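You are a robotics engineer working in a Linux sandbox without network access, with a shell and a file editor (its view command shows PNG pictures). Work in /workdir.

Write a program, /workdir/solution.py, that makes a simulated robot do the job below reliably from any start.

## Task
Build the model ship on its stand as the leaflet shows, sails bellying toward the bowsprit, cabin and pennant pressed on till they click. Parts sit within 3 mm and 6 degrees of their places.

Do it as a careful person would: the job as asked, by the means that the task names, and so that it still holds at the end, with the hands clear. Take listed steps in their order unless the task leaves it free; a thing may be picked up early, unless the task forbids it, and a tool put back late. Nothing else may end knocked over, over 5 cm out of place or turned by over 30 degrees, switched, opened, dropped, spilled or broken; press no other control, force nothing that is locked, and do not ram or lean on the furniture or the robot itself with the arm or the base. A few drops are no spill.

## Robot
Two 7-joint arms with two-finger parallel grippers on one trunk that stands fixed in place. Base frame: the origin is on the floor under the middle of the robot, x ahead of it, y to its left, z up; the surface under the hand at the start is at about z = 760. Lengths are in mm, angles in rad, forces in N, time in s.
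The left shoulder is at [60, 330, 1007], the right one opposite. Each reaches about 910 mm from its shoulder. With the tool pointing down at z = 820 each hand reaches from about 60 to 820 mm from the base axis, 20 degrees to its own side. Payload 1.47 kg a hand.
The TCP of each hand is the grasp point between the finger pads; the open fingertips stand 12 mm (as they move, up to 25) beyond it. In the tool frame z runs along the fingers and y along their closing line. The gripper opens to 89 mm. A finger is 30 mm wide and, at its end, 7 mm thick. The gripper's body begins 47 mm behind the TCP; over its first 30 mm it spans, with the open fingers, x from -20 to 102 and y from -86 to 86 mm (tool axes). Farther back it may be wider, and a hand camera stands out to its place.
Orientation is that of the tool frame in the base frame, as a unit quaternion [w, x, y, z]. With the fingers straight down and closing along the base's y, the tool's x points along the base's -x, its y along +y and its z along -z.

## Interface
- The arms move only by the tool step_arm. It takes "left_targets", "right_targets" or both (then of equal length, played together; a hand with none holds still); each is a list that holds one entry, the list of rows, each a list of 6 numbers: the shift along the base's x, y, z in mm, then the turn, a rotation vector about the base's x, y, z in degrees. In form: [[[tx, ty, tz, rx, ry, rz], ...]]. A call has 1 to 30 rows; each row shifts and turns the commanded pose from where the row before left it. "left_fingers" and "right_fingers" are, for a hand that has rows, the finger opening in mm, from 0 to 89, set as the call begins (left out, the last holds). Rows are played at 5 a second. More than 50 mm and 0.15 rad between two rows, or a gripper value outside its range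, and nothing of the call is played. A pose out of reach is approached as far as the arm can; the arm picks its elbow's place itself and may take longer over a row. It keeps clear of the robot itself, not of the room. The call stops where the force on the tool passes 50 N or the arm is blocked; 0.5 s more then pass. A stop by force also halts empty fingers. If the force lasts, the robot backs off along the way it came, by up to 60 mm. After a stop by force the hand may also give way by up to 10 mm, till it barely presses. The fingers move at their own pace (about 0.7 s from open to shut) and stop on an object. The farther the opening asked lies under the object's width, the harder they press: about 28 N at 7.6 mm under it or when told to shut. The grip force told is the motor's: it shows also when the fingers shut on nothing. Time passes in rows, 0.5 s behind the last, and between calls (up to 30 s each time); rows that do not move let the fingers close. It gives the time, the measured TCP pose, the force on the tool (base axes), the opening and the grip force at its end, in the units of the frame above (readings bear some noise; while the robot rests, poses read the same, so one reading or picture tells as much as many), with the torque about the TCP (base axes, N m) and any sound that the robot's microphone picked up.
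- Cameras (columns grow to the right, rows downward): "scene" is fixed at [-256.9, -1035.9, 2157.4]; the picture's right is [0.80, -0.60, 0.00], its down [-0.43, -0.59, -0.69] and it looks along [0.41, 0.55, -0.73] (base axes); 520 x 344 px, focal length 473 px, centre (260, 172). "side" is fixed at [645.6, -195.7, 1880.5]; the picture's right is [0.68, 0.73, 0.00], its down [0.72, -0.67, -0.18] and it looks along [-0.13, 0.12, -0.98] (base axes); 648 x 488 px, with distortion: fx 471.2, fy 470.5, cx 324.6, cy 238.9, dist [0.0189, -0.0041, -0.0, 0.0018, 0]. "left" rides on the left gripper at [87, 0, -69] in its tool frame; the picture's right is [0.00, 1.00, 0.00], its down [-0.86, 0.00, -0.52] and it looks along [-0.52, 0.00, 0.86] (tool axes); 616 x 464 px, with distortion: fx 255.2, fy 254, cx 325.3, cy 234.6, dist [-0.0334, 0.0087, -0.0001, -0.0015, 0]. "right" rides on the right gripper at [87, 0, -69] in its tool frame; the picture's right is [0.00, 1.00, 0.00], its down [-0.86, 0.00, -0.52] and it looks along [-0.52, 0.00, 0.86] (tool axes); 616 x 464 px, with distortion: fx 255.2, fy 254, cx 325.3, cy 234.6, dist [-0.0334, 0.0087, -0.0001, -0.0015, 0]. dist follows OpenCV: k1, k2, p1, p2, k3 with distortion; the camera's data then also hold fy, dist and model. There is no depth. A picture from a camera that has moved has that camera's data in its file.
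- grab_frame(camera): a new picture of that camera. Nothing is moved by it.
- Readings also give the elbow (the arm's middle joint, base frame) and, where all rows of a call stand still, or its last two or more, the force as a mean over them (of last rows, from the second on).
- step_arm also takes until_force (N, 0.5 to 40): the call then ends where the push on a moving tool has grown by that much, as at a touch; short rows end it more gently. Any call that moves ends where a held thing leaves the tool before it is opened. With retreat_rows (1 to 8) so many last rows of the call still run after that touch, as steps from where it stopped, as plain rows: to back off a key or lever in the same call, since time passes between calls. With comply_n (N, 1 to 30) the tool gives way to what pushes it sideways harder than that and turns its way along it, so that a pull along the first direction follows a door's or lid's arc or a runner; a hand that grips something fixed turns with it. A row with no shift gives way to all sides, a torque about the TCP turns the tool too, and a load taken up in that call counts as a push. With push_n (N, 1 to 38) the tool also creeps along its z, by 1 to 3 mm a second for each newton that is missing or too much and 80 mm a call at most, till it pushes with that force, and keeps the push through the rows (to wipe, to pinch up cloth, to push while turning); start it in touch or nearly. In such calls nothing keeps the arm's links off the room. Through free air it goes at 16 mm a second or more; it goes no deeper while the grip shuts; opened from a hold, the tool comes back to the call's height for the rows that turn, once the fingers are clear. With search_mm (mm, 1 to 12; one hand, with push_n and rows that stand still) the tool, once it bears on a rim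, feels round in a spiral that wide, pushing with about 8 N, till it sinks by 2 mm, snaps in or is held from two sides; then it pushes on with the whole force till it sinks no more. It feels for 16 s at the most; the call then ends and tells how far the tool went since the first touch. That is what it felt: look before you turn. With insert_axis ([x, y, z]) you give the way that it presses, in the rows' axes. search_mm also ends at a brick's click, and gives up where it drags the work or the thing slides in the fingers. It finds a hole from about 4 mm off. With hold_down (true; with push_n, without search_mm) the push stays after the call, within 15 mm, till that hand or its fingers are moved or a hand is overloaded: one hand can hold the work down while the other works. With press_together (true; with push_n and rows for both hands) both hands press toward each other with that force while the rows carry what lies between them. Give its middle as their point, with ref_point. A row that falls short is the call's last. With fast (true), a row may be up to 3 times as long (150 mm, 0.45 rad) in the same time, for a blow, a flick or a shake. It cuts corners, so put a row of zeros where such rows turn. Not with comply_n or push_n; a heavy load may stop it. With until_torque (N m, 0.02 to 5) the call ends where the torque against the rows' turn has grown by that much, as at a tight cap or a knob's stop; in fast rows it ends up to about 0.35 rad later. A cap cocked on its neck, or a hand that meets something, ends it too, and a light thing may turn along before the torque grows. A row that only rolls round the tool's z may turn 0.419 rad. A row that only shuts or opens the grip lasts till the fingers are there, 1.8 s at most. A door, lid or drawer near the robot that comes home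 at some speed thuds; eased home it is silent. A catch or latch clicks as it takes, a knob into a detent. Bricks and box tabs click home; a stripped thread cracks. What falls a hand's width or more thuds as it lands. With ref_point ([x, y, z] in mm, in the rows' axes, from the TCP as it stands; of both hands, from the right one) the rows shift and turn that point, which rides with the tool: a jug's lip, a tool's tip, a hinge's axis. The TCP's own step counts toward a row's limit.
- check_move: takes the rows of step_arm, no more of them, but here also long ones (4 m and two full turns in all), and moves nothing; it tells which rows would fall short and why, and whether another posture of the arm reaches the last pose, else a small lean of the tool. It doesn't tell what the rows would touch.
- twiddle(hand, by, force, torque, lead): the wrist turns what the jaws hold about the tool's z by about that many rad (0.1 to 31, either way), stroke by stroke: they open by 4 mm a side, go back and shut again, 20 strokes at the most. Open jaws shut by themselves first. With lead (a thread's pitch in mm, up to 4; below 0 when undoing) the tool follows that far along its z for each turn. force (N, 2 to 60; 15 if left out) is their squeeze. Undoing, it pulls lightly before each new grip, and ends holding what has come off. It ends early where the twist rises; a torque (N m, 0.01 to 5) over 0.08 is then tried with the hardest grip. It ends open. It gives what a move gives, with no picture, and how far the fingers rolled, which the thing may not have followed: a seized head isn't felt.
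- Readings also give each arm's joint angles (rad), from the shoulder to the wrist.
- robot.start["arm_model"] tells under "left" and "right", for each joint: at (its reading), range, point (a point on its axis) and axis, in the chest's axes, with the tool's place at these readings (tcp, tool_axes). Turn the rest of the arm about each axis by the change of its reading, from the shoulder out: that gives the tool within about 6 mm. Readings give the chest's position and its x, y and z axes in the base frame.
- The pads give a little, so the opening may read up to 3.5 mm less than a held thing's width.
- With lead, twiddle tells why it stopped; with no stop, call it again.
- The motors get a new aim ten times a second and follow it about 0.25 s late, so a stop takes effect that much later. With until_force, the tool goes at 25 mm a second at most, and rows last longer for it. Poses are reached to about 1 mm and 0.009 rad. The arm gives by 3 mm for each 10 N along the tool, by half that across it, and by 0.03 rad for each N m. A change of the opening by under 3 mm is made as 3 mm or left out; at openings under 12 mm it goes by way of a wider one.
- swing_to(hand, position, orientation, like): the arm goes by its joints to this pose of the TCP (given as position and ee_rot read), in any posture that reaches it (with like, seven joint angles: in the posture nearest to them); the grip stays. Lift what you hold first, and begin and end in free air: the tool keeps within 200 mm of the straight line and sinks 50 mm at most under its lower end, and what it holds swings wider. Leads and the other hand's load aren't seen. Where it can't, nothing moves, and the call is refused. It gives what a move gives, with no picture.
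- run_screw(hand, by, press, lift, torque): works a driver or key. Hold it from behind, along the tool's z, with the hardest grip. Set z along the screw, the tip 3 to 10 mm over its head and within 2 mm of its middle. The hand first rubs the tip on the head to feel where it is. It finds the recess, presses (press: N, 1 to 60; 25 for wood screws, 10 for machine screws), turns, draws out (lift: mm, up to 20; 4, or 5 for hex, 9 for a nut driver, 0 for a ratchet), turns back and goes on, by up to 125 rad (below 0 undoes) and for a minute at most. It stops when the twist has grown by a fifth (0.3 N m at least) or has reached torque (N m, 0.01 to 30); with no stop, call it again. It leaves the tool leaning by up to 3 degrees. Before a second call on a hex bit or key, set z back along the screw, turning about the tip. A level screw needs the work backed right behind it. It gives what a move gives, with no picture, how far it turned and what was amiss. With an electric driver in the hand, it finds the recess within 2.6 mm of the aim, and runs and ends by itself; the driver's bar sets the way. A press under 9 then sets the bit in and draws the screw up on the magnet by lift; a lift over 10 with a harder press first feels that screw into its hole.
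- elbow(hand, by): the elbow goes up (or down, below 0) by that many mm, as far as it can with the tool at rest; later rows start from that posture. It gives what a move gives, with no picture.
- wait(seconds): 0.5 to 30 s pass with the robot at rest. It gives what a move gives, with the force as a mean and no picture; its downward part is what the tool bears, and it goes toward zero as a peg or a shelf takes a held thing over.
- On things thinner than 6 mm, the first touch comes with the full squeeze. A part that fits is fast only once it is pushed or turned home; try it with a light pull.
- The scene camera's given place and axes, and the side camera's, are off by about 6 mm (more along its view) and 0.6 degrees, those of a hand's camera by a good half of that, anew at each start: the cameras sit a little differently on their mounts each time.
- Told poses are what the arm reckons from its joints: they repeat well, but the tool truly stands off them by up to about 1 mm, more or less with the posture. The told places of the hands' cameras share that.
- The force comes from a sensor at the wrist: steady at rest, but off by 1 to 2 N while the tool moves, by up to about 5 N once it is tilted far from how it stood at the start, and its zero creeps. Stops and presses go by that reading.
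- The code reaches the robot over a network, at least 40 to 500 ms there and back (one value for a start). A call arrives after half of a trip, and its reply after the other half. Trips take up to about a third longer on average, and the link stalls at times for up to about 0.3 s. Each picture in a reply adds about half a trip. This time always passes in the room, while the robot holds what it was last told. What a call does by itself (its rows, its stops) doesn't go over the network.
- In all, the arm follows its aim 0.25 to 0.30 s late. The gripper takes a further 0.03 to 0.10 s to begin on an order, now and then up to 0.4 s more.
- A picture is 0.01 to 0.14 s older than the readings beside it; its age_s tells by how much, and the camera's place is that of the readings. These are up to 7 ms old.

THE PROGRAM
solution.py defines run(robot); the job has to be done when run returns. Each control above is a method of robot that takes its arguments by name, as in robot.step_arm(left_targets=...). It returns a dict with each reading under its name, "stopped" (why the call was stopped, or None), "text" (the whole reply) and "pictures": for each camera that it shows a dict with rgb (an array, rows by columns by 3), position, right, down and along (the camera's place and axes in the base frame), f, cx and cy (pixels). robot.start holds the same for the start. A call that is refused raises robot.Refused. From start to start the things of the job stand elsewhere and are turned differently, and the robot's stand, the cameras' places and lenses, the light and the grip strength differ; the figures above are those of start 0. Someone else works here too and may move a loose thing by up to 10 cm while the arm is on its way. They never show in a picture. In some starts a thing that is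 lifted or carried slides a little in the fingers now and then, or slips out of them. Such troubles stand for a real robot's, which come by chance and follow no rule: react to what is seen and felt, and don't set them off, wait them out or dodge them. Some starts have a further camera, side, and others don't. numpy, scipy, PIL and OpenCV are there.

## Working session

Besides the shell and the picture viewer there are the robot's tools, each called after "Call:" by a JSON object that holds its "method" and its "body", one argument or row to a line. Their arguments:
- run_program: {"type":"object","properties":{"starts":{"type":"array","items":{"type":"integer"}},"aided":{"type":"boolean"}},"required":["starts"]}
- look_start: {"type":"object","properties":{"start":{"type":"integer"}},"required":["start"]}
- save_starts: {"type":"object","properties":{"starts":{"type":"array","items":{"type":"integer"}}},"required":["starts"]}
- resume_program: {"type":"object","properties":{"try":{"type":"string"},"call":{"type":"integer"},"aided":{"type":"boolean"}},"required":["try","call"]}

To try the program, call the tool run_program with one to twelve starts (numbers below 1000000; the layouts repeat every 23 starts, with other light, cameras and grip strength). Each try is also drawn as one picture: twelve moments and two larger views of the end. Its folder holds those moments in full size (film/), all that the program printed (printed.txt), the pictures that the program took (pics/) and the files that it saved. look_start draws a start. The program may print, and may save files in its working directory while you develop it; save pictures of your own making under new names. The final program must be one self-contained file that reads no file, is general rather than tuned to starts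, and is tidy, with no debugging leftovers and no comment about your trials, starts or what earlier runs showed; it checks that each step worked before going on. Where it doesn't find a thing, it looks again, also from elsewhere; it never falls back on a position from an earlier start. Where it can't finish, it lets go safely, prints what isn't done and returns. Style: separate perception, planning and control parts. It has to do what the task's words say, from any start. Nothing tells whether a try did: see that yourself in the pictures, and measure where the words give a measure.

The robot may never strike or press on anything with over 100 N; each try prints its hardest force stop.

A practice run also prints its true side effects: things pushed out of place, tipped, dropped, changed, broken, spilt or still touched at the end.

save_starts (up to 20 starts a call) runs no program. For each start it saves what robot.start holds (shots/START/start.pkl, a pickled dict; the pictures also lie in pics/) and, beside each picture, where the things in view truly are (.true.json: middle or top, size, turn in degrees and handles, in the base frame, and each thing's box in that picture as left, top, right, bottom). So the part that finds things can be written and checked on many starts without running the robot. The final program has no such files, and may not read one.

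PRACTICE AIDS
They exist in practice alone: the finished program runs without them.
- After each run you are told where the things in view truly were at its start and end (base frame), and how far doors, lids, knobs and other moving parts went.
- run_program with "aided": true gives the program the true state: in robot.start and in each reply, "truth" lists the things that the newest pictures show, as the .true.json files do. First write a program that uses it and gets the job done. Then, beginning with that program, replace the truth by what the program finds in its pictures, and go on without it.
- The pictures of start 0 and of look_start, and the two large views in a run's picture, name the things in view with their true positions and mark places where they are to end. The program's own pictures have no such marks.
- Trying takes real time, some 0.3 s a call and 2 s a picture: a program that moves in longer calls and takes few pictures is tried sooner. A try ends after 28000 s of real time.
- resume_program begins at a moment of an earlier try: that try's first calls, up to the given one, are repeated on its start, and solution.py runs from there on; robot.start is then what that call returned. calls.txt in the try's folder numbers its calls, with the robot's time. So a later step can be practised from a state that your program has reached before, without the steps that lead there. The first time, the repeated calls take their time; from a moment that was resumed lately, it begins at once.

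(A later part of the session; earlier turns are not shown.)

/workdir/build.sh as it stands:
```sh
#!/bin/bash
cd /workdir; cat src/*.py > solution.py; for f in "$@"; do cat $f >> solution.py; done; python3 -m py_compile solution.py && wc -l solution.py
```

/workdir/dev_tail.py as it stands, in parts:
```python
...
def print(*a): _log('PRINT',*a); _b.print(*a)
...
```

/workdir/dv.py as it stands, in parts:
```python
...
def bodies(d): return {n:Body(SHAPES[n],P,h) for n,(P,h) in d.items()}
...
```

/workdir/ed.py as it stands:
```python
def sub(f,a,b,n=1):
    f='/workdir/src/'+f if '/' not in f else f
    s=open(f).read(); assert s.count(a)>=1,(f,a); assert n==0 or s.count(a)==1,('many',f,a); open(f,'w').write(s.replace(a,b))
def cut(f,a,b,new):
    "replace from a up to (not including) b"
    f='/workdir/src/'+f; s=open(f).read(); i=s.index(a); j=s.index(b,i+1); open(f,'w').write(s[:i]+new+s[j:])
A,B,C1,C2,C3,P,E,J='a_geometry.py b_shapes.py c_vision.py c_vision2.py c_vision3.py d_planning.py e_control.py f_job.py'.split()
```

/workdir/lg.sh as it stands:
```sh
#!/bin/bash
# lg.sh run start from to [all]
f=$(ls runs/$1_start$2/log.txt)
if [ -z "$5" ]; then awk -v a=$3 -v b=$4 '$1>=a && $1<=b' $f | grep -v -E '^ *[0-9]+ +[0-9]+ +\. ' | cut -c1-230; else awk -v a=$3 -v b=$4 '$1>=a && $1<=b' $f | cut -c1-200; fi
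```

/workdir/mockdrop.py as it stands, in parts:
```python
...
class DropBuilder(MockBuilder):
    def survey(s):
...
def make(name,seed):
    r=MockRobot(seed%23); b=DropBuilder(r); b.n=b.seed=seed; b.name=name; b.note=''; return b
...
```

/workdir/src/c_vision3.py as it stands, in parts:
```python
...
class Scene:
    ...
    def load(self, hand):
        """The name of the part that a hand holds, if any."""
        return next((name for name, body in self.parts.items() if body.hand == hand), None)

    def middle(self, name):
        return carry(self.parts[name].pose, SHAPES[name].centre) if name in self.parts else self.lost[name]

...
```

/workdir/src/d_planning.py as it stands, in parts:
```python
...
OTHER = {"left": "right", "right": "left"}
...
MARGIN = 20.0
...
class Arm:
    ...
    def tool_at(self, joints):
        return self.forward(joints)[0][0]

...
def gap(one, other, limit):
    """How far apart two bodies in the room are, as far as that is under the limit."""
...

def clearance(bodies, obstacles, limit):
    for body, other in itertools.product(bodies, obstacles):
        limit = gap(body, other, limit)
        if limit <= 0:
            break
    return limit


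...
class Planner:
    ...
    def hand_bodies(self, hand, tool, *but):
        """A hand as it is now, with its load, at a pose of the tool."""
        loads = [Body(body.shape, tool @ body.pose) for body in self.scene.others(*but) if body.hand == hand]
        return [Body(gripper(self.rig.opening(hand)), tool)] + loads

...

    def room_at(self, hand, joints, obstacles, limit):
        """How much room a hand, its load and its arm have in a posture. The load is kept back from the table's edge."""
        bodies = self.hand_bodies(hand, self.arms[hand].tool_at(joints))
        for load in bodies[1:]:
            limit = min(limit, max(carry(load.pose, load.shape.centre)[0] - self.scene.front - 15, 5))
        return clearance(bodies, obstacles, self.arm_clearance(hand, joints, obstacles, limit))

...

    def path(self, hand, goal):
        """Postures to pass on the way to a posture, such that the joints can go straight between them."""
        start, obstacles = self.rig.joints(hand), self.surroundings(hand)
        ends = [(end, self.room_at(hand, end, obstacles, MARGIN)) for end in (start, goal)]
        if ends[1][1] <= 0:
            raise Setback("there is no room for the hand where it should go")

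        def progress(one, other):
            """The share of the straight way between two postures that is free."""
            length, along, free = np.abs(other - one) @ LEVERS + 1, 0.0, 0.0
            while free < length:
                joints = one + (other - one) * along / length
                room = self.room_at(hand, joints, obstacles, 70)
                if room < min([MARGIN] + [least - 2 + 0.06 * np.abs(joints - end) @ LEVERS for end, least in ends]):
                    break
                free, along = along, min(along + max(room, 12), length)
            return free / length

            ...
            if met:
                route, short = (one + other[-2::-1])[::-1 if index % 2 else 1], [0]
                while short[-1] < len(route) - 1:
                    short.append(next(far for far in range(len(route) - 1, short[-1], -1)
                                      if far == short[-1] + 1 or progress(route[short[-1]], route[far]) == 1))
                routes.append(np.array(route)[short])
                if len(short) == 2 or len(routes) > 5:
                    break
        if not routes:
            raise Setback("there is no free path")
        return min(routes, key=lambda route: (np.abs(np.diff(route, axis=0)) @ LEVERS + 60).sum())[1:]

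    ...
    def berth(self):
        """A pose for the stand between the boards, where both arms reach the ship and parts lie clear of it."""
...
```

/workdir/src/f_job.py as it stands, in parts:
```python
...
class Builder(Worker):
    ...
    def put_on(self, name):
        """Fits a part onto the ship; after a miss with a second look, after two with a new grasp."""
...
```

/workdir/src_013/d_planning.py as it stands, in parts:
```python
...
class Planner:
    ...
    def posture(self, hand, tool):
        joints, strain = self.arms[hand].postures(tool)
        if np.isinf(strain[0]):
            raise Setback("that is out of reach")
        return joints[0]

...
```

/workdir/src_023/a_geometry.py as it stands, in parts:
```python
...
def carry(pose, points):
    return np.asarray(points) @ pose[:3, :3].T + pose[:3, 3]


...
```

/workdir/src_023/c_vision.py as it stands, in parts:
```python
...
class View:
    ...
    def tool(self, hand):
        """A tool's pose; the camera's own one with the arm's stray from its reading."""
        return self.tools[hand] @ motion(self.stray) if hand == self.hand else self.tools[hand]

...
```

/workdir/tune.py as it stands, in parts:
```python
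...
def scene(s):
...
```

```bash
cd /workdir && export OMP_NUM_THREADS=1 OPENBLAS_NUM_THREADS=1; ./lg.sh 025 40 282 900 | cut -c1-170 | head -70
```

```text
282     0 PUT_ON bowsprit
282     0  cornered [562. -61. 762.] h-91 11s
282     0  fetching bowsprit 10s
282     0  FIND bowsprit
282     0   LOOK_AT  290 3
292   528   FIT0 sight v[0,1,2]  q0 0.63 best 0.63/269 n27 bowsprit [ 0.9  0.6  0.5 -0.1 -1.   0.1] 
292   528  fetching bowsprit 9s
292   528  LAY_ASIDE bowsprit
292   528   relay bowsprit 8s
292   528   SHOVE bowsprit
302   572    FIND bowsprit
302   572     LOOK_AT  290 3
314   590     FIT1 sight v[3,4,5]  q0 0.02 best 0.66/279 n171 bowsprit [68.1 44.8  0.8  1.2 -0.6 40.9] 8s
314   590  fetching bowsprit 11s
314   590  FIND bowsprit
314   590   LOOK_AT  290 3
324   623   FIT2 sight v[6,7,8]  q0 0.66 best 0.66/296 n28 bowsprit [-0.5 -0.3  0.2 -1.3  1.   0.3] 
324   623  fetching bowsprit 12s
324   623  LAY_ASIDE bowsprit
324   623   layby bowsprit 4s
324   623   layby bowsprit 4s
324   623   layby bowsprit 14s
324   623   relay bowsprit 23s
325   656   TAKE bowsprit <right w16 at[19. 28.  8.] z[-0.7 -0.7  0. ] y[0. 0. 1.] c5.6>
326   658    path right 2s
339   678    FIT3 sight v[9,10,11]  q0 0.68 best 0.68/360 n28 bowsprit [-1.6 -0.   0.   0.2 -0.2 -0.3] 
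346   692    FIT4 track v[12] True q0 0.25 best 0.65/150 n16 bowsprit [-1.4 -1.2 -0.   4.9 -2.   0.4] 
346   692   layby bowsprit 12s
346   692   SET_DOWN bowsprit <right w17 at[22. 29.  7.] z[-0.7 -0.7  0.1] y[0.1 0.1 1. ] c5.5> [586. 231. 780.] h79
351   713    FIT5 track v[13] False q0 0.69 best 0.72/152 n9 bowsprit [ 0.3  0.3 -0.2 -0.4  0.5 -0.6] 
353   718    RELEASE bowsprit
366   734    FIT6 sight v[14,15,16]  q0 0.64 best 0.65/356 n28 bowsprit [ 0.5 -0.1 -0.4  0.2  0.1  0. ] 
369   744  TAKE bowsprit <left w4 at[61.  0. 25.] z[-1.   0.  -0.1] y[-0. -1. -0.] c3.1>
382   762   FIT7 sight v[17,18,19]  q0 0.58 best 0.58/256 n28 bowsprit [-0.3  0.9 -0.  -0.1  0.2 -0.3] 
389   776   FIT8 track v[20] True q0 0.28 best 0.57/82 n9 bowsprit [-0.3  1.1 -0.2 -0.7  0.8  0.2] 
389   776  path left 2s
392   784  TAKE bowsprit <right w18 at[ 1.  0. 28.] z[ 0.  0. -1.] y[0. 1. 0.] c0.8>
406   801   FIT9 track v[21,22,23] False q0 0.52 best 0.57/273 n9 bowsprit [-0.5 -0.3  0.5  0.6 -1.4  0.5] 
414   816   FIT10 track v[24] False q0 0.53 best 0.57/116 n9 bowsprit [-0.5  0.6  0.1 -0.7 -1.8  1.2] 
416   820  LINE_UP bowsprit <right w18 at[ 2.  0. 27.] z[-0. -0. -1.] y[-0.  1. -0.] c1.1>
416   820   path right 5s
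428   840   FIT11 track v[27] True q0 0.49 best 0.62/124 n9 bowsprit [ 0.7 -0.1 -0.4  0.1  1.3 -1.1] 
428   840   FIT12 locate_ship v[25,26,27] True q0 0.75 best 0.75/1351 n1 stand [ 0.9  1.8 -0.6  0.4 -0.1  0.1] 
428   840   FIT13 measure v[25,26,27]  q0.64/374 bowsprit [ 0.2  0.  -0.2 -0.   0.1  0. ] stand [ 0.1 -0.   0.   0.  -0.   0. ] 
431   844   FIT14 track v[28] False q0 0.61 best 0.61/117 n9 bowsprit [ 0.  -0.1  0.   0.1  0.  -0.1] 
431   844   FIT15 measure v[25,26,28]  q0.63/366 bowsprit [ 0.1  0.1 -0.2 -0.1  0.1  0.1] stand [ 0.2  0.  -0.1 -0.  -0.1 -0. ] 
431   844  INSERT bowsprit
433   851  RELEASE bowsprit
446   865  FIT16 locate_ship v[29,30,31] True q0 0.71 best 0.71/1413 n1 stand [-0.3  0.2  0.1  0.1  0.1  0.1] 
446   865  FIT17 measure v[29,30,31]  q0.65/323 bowsprit [-0.4  0.1  0.2 -0.2  0.7  0.1] stand [ 0.1  0.1  0.1  0.1 -0.1  0. ] 
446   865  JUDGE bowsprit True off seat [-0.3 -0.7  0.2 -0.8 -0.1  0.1]
446   865 PUT_ON tall mast
446   865  cornered [563. -59. 762.] h-91 3s
446   865  TAKE tall mast <right w16 at[-10.  -6. 186.] z[ 0.6  0.4 -0.7] y[-0.5  0.9  0. ] c3.1>
461   891   FIT18 sight v[32,33,34]  q0 0.80 best 0.80/1785 n1 tall mast [ 1.9  1.   0.8 -0.1 -0.1  0.1] 
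468   905   FIT19 track v[35] False q0 0.79 best 0.79/707 n9 tall mast [ 0.   0.1  0.1  0.1 -0.   0. ] 
468   905  LINE_UP tall mast <right w16 at[-10.  -6. 186.] z[ 0.6  0.4 -0.7] y[-0.5  0.9  0. ] c1.7>
468   905   path right 2s
479   921   FIT20 track v[38] True q0 0.54 best 0.78/702 n9 tall mast [-3.5  1.   4.1 -1.2 -1.6 -0.8] 
479   921   FIT21 locate_ship v[36,37,38] True q0 0.59 best 0.59/257 n9 stand [-0.6 -0.2 -1.  -0.3  0.4 -0.4] 2s
479   921   FIT22 measure v[36,37,38]  q0.79/2111 tall mast [ 0. -0. -0.  0.  0.  0.] stand [-0.   0.1  0.2  0.  -0.   0. ] 
482   928   FIT23 track v[39] False q0 0.78 best 0.78/709 n9 tall mast [-0. -0. -0. -0. -0. -0.] 
482   928   FIT24 measure v[36,37,39]  q0.79/2127 tall mast [ 0. -0.  0.  0.  0.  0.] stand [-0.   0.   0.1 -0.  -0.1  0. ] 
482   928  INSERT tall mast
485   939  RELEASE tall mast
498   953  FIT25 locate_ship v[40,41,42] True q0 0.79 best 0.79/1525 n1 stand [-0.9 -0.1 -0.2 -0.1  0.3 -0. ] 
498   953  FIT26 measure v[40,41,42]  q0.78/1534 tall mast [ 0.5 -0.4 -0.1 -0.  -0.1 -0. ] stand [ 0.2 -0.1  0.1  0.1 -0.3  0.2] 
498   953  JUDGE tall mast True off seat [-0.1 -0.  -1.  -0.3 -0.  -0.2]
498   953 PUT_ON short mast
498   953  cornered [562. -59. 761.] h-91 2s
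```

```bash
cd /workdir && export OMP_NUM_THREADS=1 OPENBLAS_NUM_THREADS=1; cat > t50.py <<'EOF'
from mockdrop import *
b=make(sys.argv[1],int(sys.argv[2])); b.survey(); n=b.name; print(b.note,b.berth[:3,3],b.scene.front,b.scene.middle(n))
try: b.put_on(n)
except Setback as e:
    print(e,[f.name for f in traceback.extract_tb(e.__traceback__)],b.note)
    tb=e.__traceback__
    while tb.tb_next: tb=tb.tb_next
    L=tb.tb_frame.f_locals; h=L['hand']; print(h,[(b.planner.arms[h].tool_at(q)[:3,3],q,r) for q,r in L['ends']],[len(t) for t in L['trees']])
    print(b.scene.load(h), b.rig.tool(OTHER[h])[:3,3])
    for q,r in L['ends']:
        for bd in b.planner.hand_bodies(h,b.planner.arms[h].tool_at(q)): print(carry(bd.pose,bd.shape.centre),[round(float(gap(bd,o,40))) for o in L['obstacles']])
EOF
python3 t50.py "short mast" 39 > v/o1.txt 2>&1 & python3 t50.py "middle mast" 30; wait; cat v/o1.txt
```

```text
 down[ 0.9 -0.4 -0. ] at[-107.  -58.] [568.44 -92.5  760.  ] 428.44244371236925 [ 460.21 -142.72  770.79]
there is no free path ['<module>', 'put_on', 'bring', 'go', 'path']  down[ 0.9 -0.4 -0. ] at[-107.  -58.] mi:L0.4w7.6
left [(array([457.58, -87.17, 845.75]), array([0.51, 0.35, 0.26, 2.11, 0.78, 0.4 , 1.69]), np.float64(16.771014864793926)), (array([597.93, 220.61, 935.93]), array([-0.1 ,  0.16,  0.  ,  2.28,  1.72,  0.99,  0.4 ]), 20.0)] [1, 160]
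middle mast [ 400. -480. 1060.]
[451.39   1.83 944.87] [40, 40, 40, 40, 40, 40, 40, 40, 40, 40, 17, 18, 40, 40, 40]
[ 460.21 -132.77  816.78] [40, 40, 40, 40, 40, 40, 40, 38, 40, 40, 40, 40, 40, 40, 40]
[531.1  333.8  958.44] [40, 40, 40, 40, 40, 40, 40, 40, 40, 40, 40, 40, 40, 40, 40]
[620.81 171.83 940.61] [40, 40, 40, 40, 40, 40, 40, 40, 40, 40, 40, 40, 40, 40, 40]
 down[-0.7  0.7  0. ] at[-121.  -47.] [584.68  57.   760.  ] 444.68359241679354 [466.13  16.67 778.32]
there is no free path ['<module>', 'put_on', 'bring', 'go', 'path']  down[-0.7  0.7  0. ] at[-121.  -47.] sh:R6.6w24.1
right [(array([496.4 ,  51.98, 835.17]), array([ 0.56,  0.37,  0.14,  2.09,  0.17,  0.38, -0.47]), np.float32(14.795167)), (array([ 565.73, -237.08,  868.67]), array([-0.02,  0.3 ,  0.05,  1.99,  0.52,  0.97,  1.12]), 20.0)] [3, 142]
short mast [ 400.  480. 1060.]
[487.55  35.22 966.97] [40, 40, 40, 40, 40, 40, 40, 31, 40, 40, 15, 40, 40, 40, 40]
[474.75  21.65 824.32] [40, 40, 40, 40, 40, 40, 40, 40, 40, 40, 40, 40, 40, 40, 40]
[ 575.42 -314.99  976.22] [40, 40, 40, 40, 40, 40, 40, 40, 40, 40, 40, 40, 40, 40, 40]
[ 562.82 -202.93  886.88] [40, 40, 40, 40, 40, 40, 40, 40, 40, 40, 40, 40, 40, 40, 40]
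```

```bash
cd /workdir && cat > e16.py <<'EOF'
from ed import *
sub(P,'''    def room_at(self, hand, joints, obstacles, limit):
        """How much room a hand, its load and its arm have in a posture. The load is kept back from the table's edge."""''','''    def room_at(self, hand, joints, obstacles, limit, wary=True):
        """How much room a hand, its load and its arm have in a posture. If wary, the table's edge bounds the load."""''')
sub(P,"        for load in bodies[1:]:\n","        for load in bodies[1:] * wary:\n")
sub(P,'''    def path(self, hand, goal):
        """Postures to pass on the way to a posture, such that the joints can go straight between them."""''','''    def path(self, hand, goal, wary=True):
        """Postures to pass on the way to a posture, such that the joints can go straight between them.

        A load stays over the table unless there is no other way.
        """''')
sub(P,"self.room_at(hand, end, obstacles, MARGIN)) for end","self.room_at(hand, end, obstacles, MARGIN, wary)) for end")
sub(P,"room = self.room_at(hand, joints, obstacles, 70)","room = self.room_at(hand, joints, obstacles, 70, wary)")
sub(P,'''        if not routes:
            raise''','''        if not routes and wary:
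            return self.path(hand, goal, False)
        if not routes:
            raise''')
EOF
python3 e16.py; export OMP_NUM_THREADS=1 OPENBLAS_NUM_THREADS=1; ./build.sh dev_tail.py; (python3 mockdrop.py short 39 39 39 39 | head -1;  python3 mockdrop.py middle 30 31;  python3 mockdrop.py hull 33 36 31; python3 mockdrop.py pennant 39 40;  python3 mockdrop.py bowsprit 1 18 19 20 21 22) > v/drop_d.txt 2>&1 &
```

```text
2719 solution.py
```

Call:
{"method": "run_program", "body": {
  "starts": [31,32,33,35,41,42],
  "aided": true
}}

```text
start 31: the program ran to its end; ended at 1278 s after 625 calls; force stops 0; side effects: none; picture: runs/026_start31/film.png
truly, at the start (base frame, mm): ship stand middle [625.0, -74.0, 784.0], turned 34.0 degrees; ship hull middle [675.0, 260.0, 796.0], turned -90.0 degrees; short mast middle [723.0, -274.0, 778.0], turned 165.0 degrees; tall mast middle [505.0, -260.0, 777.0], turned 85.0 degrees; middle mast middle [685.0, -376.0, 784.0], turned 111.0 degrees; bowsprit middle [510.0, 116.0, 799.0], turned -10.0 degrees; stern cabin middle [579.0, 351.0, 782.0], turned -173.0 degrees; pennant cap middle [544.0, 203.0, 789.0], turned 26.0 degrees; ship parts board middle [615.0, -355.0, 774.0], turned -90.0 degrees; ship parts board middle [615.0, 255.0, 771.0], turned -90.0 degrees
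truly, at the end (base frame, mm): ship stand middle [637.0, -30.0, 784.0], turned -90.0 degrees; ship hull middle [637.0, -29.0, 823.0], turned -91.0 degrees; short mast middle [634.0, 11.0, 888.0], turned -91.0 degrees; tall mast middle [633.0, -39.0, 928.0], turned -91.0 degrees; middle mast middle [632.0, -88.0, 905.0], turned -91.0 degrees; bowsprit middle [635.0, -146.0, 870.0], turned -91.0 degrees; stern cabin middle [638.0, 65.0, 853.0], turned -91.0 degrees; pennant cap middle [637.0, -42.0, 1043.0], turned -91.0 degrees; side plate middle [580.0, 690.0, 770.0], turned -90.0 degrees
The ship is built.

start 32: the program ran to its end; ended at 1153 s after 641 calls; force stops 0; side effects: none; picture: runs/026_start32/film.png
truly, at the start (base frame, mm): ship stand middle [609.0, -13.0, 784.0], turned 115.0 degrees; ship hull middle [662.0, 311.0, 796.0], turned -89.0 degrees; short mast middle [526.0, -223.0, 781.0], turned 60.0 degrees; tall mast middle [667.0, -447.0, 779.0], turned 149.0 degrees; middle mast middle [506.0, -386.0, 779.0], turned -161.0 degrees; bowsprit middle [485.0, 408.0, 799.0], turned -89.0 degrees; stern cabin middle [565.0, 424.0, 782.0], turned 88.0 degrees; pennant cap middle [571.0, 324.0, 789.0], turned 94.0 degrees; ship parts board middle [602.0, 306.0, 771.0], turned -89.0 degrees; ship parts board middle [595.0, -341.0, 774.0], turned -89.0 degrees
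truly, at the end (base frame, mm): ship stand middle [554.0, 42.0, 784.0], turned -90.0 degrees; ship hull middle [554.0, 42.0, 823.0], turned -90.0 degrees; short mast middle [550.0, 83.0, 888.0], turned -91.0 degrees; tall mast middle [550.0, 33.0, 928.0], turned -91.0 degrees; middle mast middle [550.0, -16.0, 905.0], turned -91.0 degrees; bowsprit middle [554.0, -75.0, 870.0], turned -90.0 degrees; stern cabin middle [554.0, 136.0, 853.0], turned 90.0 degrees; pennant cap middle [554.0, 30.0, 1043.0], turned -90.0 degrees; ship parts board middle [602.0, 306.0, 771.0], turned -89.0 degrees; side plate middle [580.0, 740.0, 770.0], turned -90.0 degrees; side plate middle [580.0, -740.0, 770.0], turned -90.0 degrees
Setback: stopped in row 6 (right hand): the held thing left the tool; the commanded pose is now the measured one.
The ship is built.

start 33: the program ran to its end; ended at 1283 s after 602 calls; force stops 0; side effects: none; picture: runs/026_start33/film.png
truly, at the start (base frame, mm): ship stand middle [561.0, -46.0, 784.0], turned 17.0 degrees; ship hull middle [606.0, 236.0, 796.0], turned -94.0 degrees; short mast middle [637.0, -428.0, 777.0], turned -123.0 degrees; tall mast middle [461.0, -363.0, 779.0], turned -76.0 degrees; middle mast middle [510.0, -264.0, 782.0], turned -138.0 degrees; bowsprit middle [528.0, 232.0, 799.0], turned -28.0 degrees; stern cabin middle [541.0, 332.0, 782.0], turned -8.0 degrees; pennant cap middle [491.0, 83.0, 789.0], turned -47.0 degrees; ship parts board middle [558.0, -354.0, 774.0], turned -89.0 degrees; ship parts board middle [546.0, 235.0, 771.0], turned -94.0 degrees
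truly, at the end (base frame, mm): ship stand middle [579.0, -40.0, 784.0], turned -90.0 degrees; ship hull middle [578.0, -40.0, 823.0], turned -90.0 degrees; short mast middle [575.0, 1.0, 888.0], turned -91.0 degrees; tall mast middle [575.0, -49.0, 928.0], turned -91.0 degrees; middle mast middle [574.0, -98.0, 905.0], turned -91.0 degrees; bowsprit middle [578.0, -157.0, 870.0], turned -91.0 degrees; stern cabin middle [579.0, 54.0, 853.0], turned -90.0 degrees; pennant cap middle [579.0, -52.0, 1043.0], turned -91.0 degrees; side plate middle [530.0, 690.0, 770.0], turned -90.0 degrees; ship parts board middle [558.0, -354.0, 774.0], turned -89.0 degrees; side plate middle [530.0, -790.0, 770.0], turned -90.0 degrees
The ship is built.

start 35: the program ran to its end; ended at 1215 s after 643 calls; force stops 0; side effects: none; picture: runs/026_start35/film.png
truly, at the start (base frame, mm): ship stand middle [559.0, 59.0, 784.0], turned 13.0 degrees; ship hull middle [612.0, 327.0, 796.0], turned -93.0 degrees; short mast middle [506.0, -119.0, 778.0], turned -103.0 degrees; tall mast middle [488.0, -333.0, 784.0], turned -28.0 degrees; middle mast middle [609.0, -160.0, 779.0], turned -9.0 degrees; bowsprit middle [520.0, 213.0, 799.0], turned -40.0 degrees; stern cabin middle [554.0, 477.0, 782.0], turned 178.0 degrees; pennant cap middle [449.0, 335.0, 789.0], turned -8.0 degrees; ship parts board middle [545.0, -276.0, 774.0], turned -90.0 degrees; ship parts board middle [552.0, 325.0, 771.0], turned -93.0 degrees
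truly, at the end (base frame, mm): ship stand middle [546.0, 54.0, 784.0], turned -90.0 degrees; ship hull middle [546.0, 55.0, 823.0], turned -91.0 degrees; short mast middle [542.0, 96.0, 888.0], turned -90.0 degrees; tall mast middle [542.0, 45.0, 928.0], turned -91.0 degrees; middle mast middle [542.0, -3.0, 905.0], turned -90.0 degrees; bowsprit middle [545.0, -62.0, 870.0], turned -90.0 degrees; stern cabin middle [547.0, 149.0, 853.0], turned 90.0 degrees; pennant cap middle [546.0, 43.0, 1043.0], turned -91.0 degrees; ship parts board middle [552.0, 325.0, 771.0], turned -93.0 degrees; side plate middle [530.0, -690.0, 770.0], turned -90.0 degrees; wrapped whale biscuit middle [748.0, 597.0, 813.0], turned -54.0 degrees; side plate middle [530.0, 790.0, 770.0], turned -90.0 degrees
Setback: stopped (right hand): the held thing left the tool; the commanded pose is now the measured one.
The ship is built.

start 41: the program ran to its end; ended at 1803 s after 830 calls; force stops 0; side effects: none; picture: runs/026_start41/film.png
truly, at the start (base frame, mm): ship stand middle [645.0, 26.0, 784.0], turned 170.0 degrees; ship hull middle [725.0, 260.0, 796.0], turned -90.0 degrees; short mast middle [615.0, -218.0, 778.0], turned 74.0 degrees; tall mast middle [554.0, -335.0, 777.0], turned 54.0 degrees; middle mast middle [746.0, -351.0, 780.0], turned -70.0 degrees; bowsprit middle [605.0, 138.0, 799.0], turned 64.0 degrees; stern cabin middle [640.0, 352.0, 782.0], turned 64.0 degrees; pennant cap middle [585.0, 253.0, 789.0], turned -110.0 degrees; ship parts board middle [665.0, -355.0, 774.0], turned -90.0 degrees
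truly, at the end (base frame, mm): ship stand middle [664.0, -11.0, 784.0], turned -90.0 degrees; ship hull middle [664.0, -11.0, 823.0], turned -91.0 degrees; short mast middle [661.0, 30.0, 888.0], turned -91.0 degrees; tall mast middle [660.0, -22.0, 928.0], turned -90.0 degrees; middle mast middle [660.0, -70.0, 905.0], turned -91.0 degrees; bowsprit middle [662.0, -129.0, 870.0], turned -93.0 degrees; stern cabin middle [666.0, 83.0, 853.0], turned 89.0 degrees; pennant cap middle [664.0, -24.0, 1043.0], turned -90.0 degrees; side plate middle [630.0, 690.0, 770.0], turned -90.0 degrees
Setback: stopped (left hand): the held thing left the tool; the commanded pose is now the measured one.
The ship is built.

start 42: the program ran to its end; ended at 1141 s after 628 calls; force stops 0; side effects: none; picture: runs/026_start42/film.png
truly, at the start (base frame, mm): ship stand middle [659.0, -18.0, 784.0], turned -177.0 degrees; ship hull middle [699.0, 348.0, 796.0], turned -89.0 degrees; short mast middle [596.0, -147.0, 781.0], turned 66.0 degrees; tall mast middle [743.0, -242.0, 779.0], turned -4.0 degrees; middle mast middle [588.0, -262.0, 779.0], turned 14.0 degrees; bowsprit middle [556.0, 200.0, 799.0], turned 127.0 degrees; stern cabin middle [537.0, 461.0, 782.0], turned -96.0 degrees; pennant cap middle [546.0, 346.0, 789.0], turned -73.0 degrees; ship parts board middle [639.0, 342.0, 771.0], turned -89.0 degrees
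truly, at the end (base frame, mm): ship stand middle [641.0, 50.0, 784.0], turned -90.0 degrees; ship hull middle [641.0, 51.0, 823.0], turned -90.0 degrees; short mast middle [637.0, 91.0, 888.0], turned -90.0 degrees; tall mast middle [638.0, 41.0, 928.0], turned -90.0 degrees; middle mast middle [637.0, -8.0, 905.0], turned -90.0 degrees; bowsprit middle [641.0, -66.0, 870.0], turned -90.0 degrees; stern cabin middle [641.0, 145.0, 853.0], turned -90.0 degrees; pennant cap middle [642.0, 39.0, 1043.0], turned -90.0 degrees
The ship is built.
```

```bash
cd /workdir; cat v/drop_d.txt; for s in 31 32 33 35 41 42; do echo $s $(grep -c "" runs/026_start$s/log.txt) $(grep -E "LAY_ASIDE|SHOVE|STRAIGHTEN|RAISED" runs/026_start$s/log.txt | awk '{print $1":"$3":"$4}' | tr '\n' ' '); done
```

```text
short mast 39 down[-0.7 0.7 0. ] at[-121. -47.] sh:R6.6w24.1 >:L0.2@548,-146,927/0.2 OK 67s
Traceback (most recent call last):
  File "/workdir/mockdrop.py", line 53, in <module>
    for o in Pool(2).imap_unordered(one,[(n if n in SHAPES else n+' mast',k) for n in sys.argv[1].split(',') for k in seeds]): print(o,flush=True)
                                                                                                                               ~~~~~^^^^^^^^^^^^^^
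BrokenPipeError: [Errno 32] Broken pipe
Exception ignored on flushing sys.stdout:
BrokenPipeError: [Errno 32] Broken pipe
middle mast 30 down[ 0.9 -0.4 -0. ] at[-107. -58.] mi:L0.4w7.6 >:R0.0@634,106,998/0.0 OK 70s
hull 36 down[-0. -0.3 0.9] at[ 61. 145.] hu:L4.8 >:R0.1@724,-9,930/0.1 OK 22s
hull 31 down[-0.  0.8 -0.7] at[ 28. 182.] ASIDE( SHOVE[30. 0.]) ASIDE( SHOVE[26. 15.]) ASIDE( hu:L8.3 [there is no spot for the hull.] ASIDE( ->[-0. 1. -0.]) hu:L4.2 >:R0.2@707,219,916/0.2 OK 220s
pennant 39 down[0.2 1. 0. ] at[ 68. -44.] ASIDE( SHOVE[ -0. -30.]) ASIDE( SHOVE[16. 58.]) ASIDE( SHOVE[ -0. -60.]) ASIDE( SHOVE[15. 26.]) LOOP 190s
bowsprit 18 down[-0. -1. -0.] at[ 88. -11.] ASIDE( SHOVE[ -0. -30.]) ASIDE( SHOVE[ 0. 30.]) ASIDE( SHOVE[ 0. 30.]) ASIDE( SHOVE[ 0. 30.]) LOOP 141s
bowsprit 19 down[-0. -1. 0.] at[-91. -29.] ASIDE( bo:L5.1 ->[-0. -1. -0.]) ASIDE( bo:R2.9 ->[-1. -0. -0.]) bo:L3.1 >:R0.9@693,-204,863/0.9 OK 232s
bowsprit 20 down[0. 1. 0.] at[-46. 134.] ASIDE( bo:L3.9 ->[-1. -0. -0.]) bo:L3.1 >:R0.8@685,195,875/0.8 OK 125s
bowsprit 21 down[ 0. -1. 0.] at[-11. 208.] ASIDE( bo:L2.8 ->[-1. -0. -0.]) bo:R3.2 >:L0.9@767,-73,838/0.9 OK 101s
bowsprit 22 down[ 0. -1. -0.] at[ 12. 186.] ASIDE( SHOVE[ 58. -16.]) ASIDE( bo:L5.5 ->[-0. -1. -0.]) ASIDE( bo:L3.1 ->[-1. -0. -0.]) bo:L3.2 >:R0.8@519,311,849/0.8 OK 161s
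31 610 566:STRAIGHTEN:pennant
32 606 442:RAISED:stopped 586:STRAIGHTEN:pennant
33 575 547:STRAIGHTEN:pennant
35 604 423:RAISED:stopped 588:STRAIGHTEN:pennant
41 791 87:RAISED:stopped 130:LAY_ASIDE:hull 130:SHOVE:hull 165:LAY_ASIDE:hull 165:SHOVE:hull 375:LAY_ASIDE:bowsprit 774:STRAIGHTEN:pennant
42 605 572:STRAIGHTEN:pennant
```

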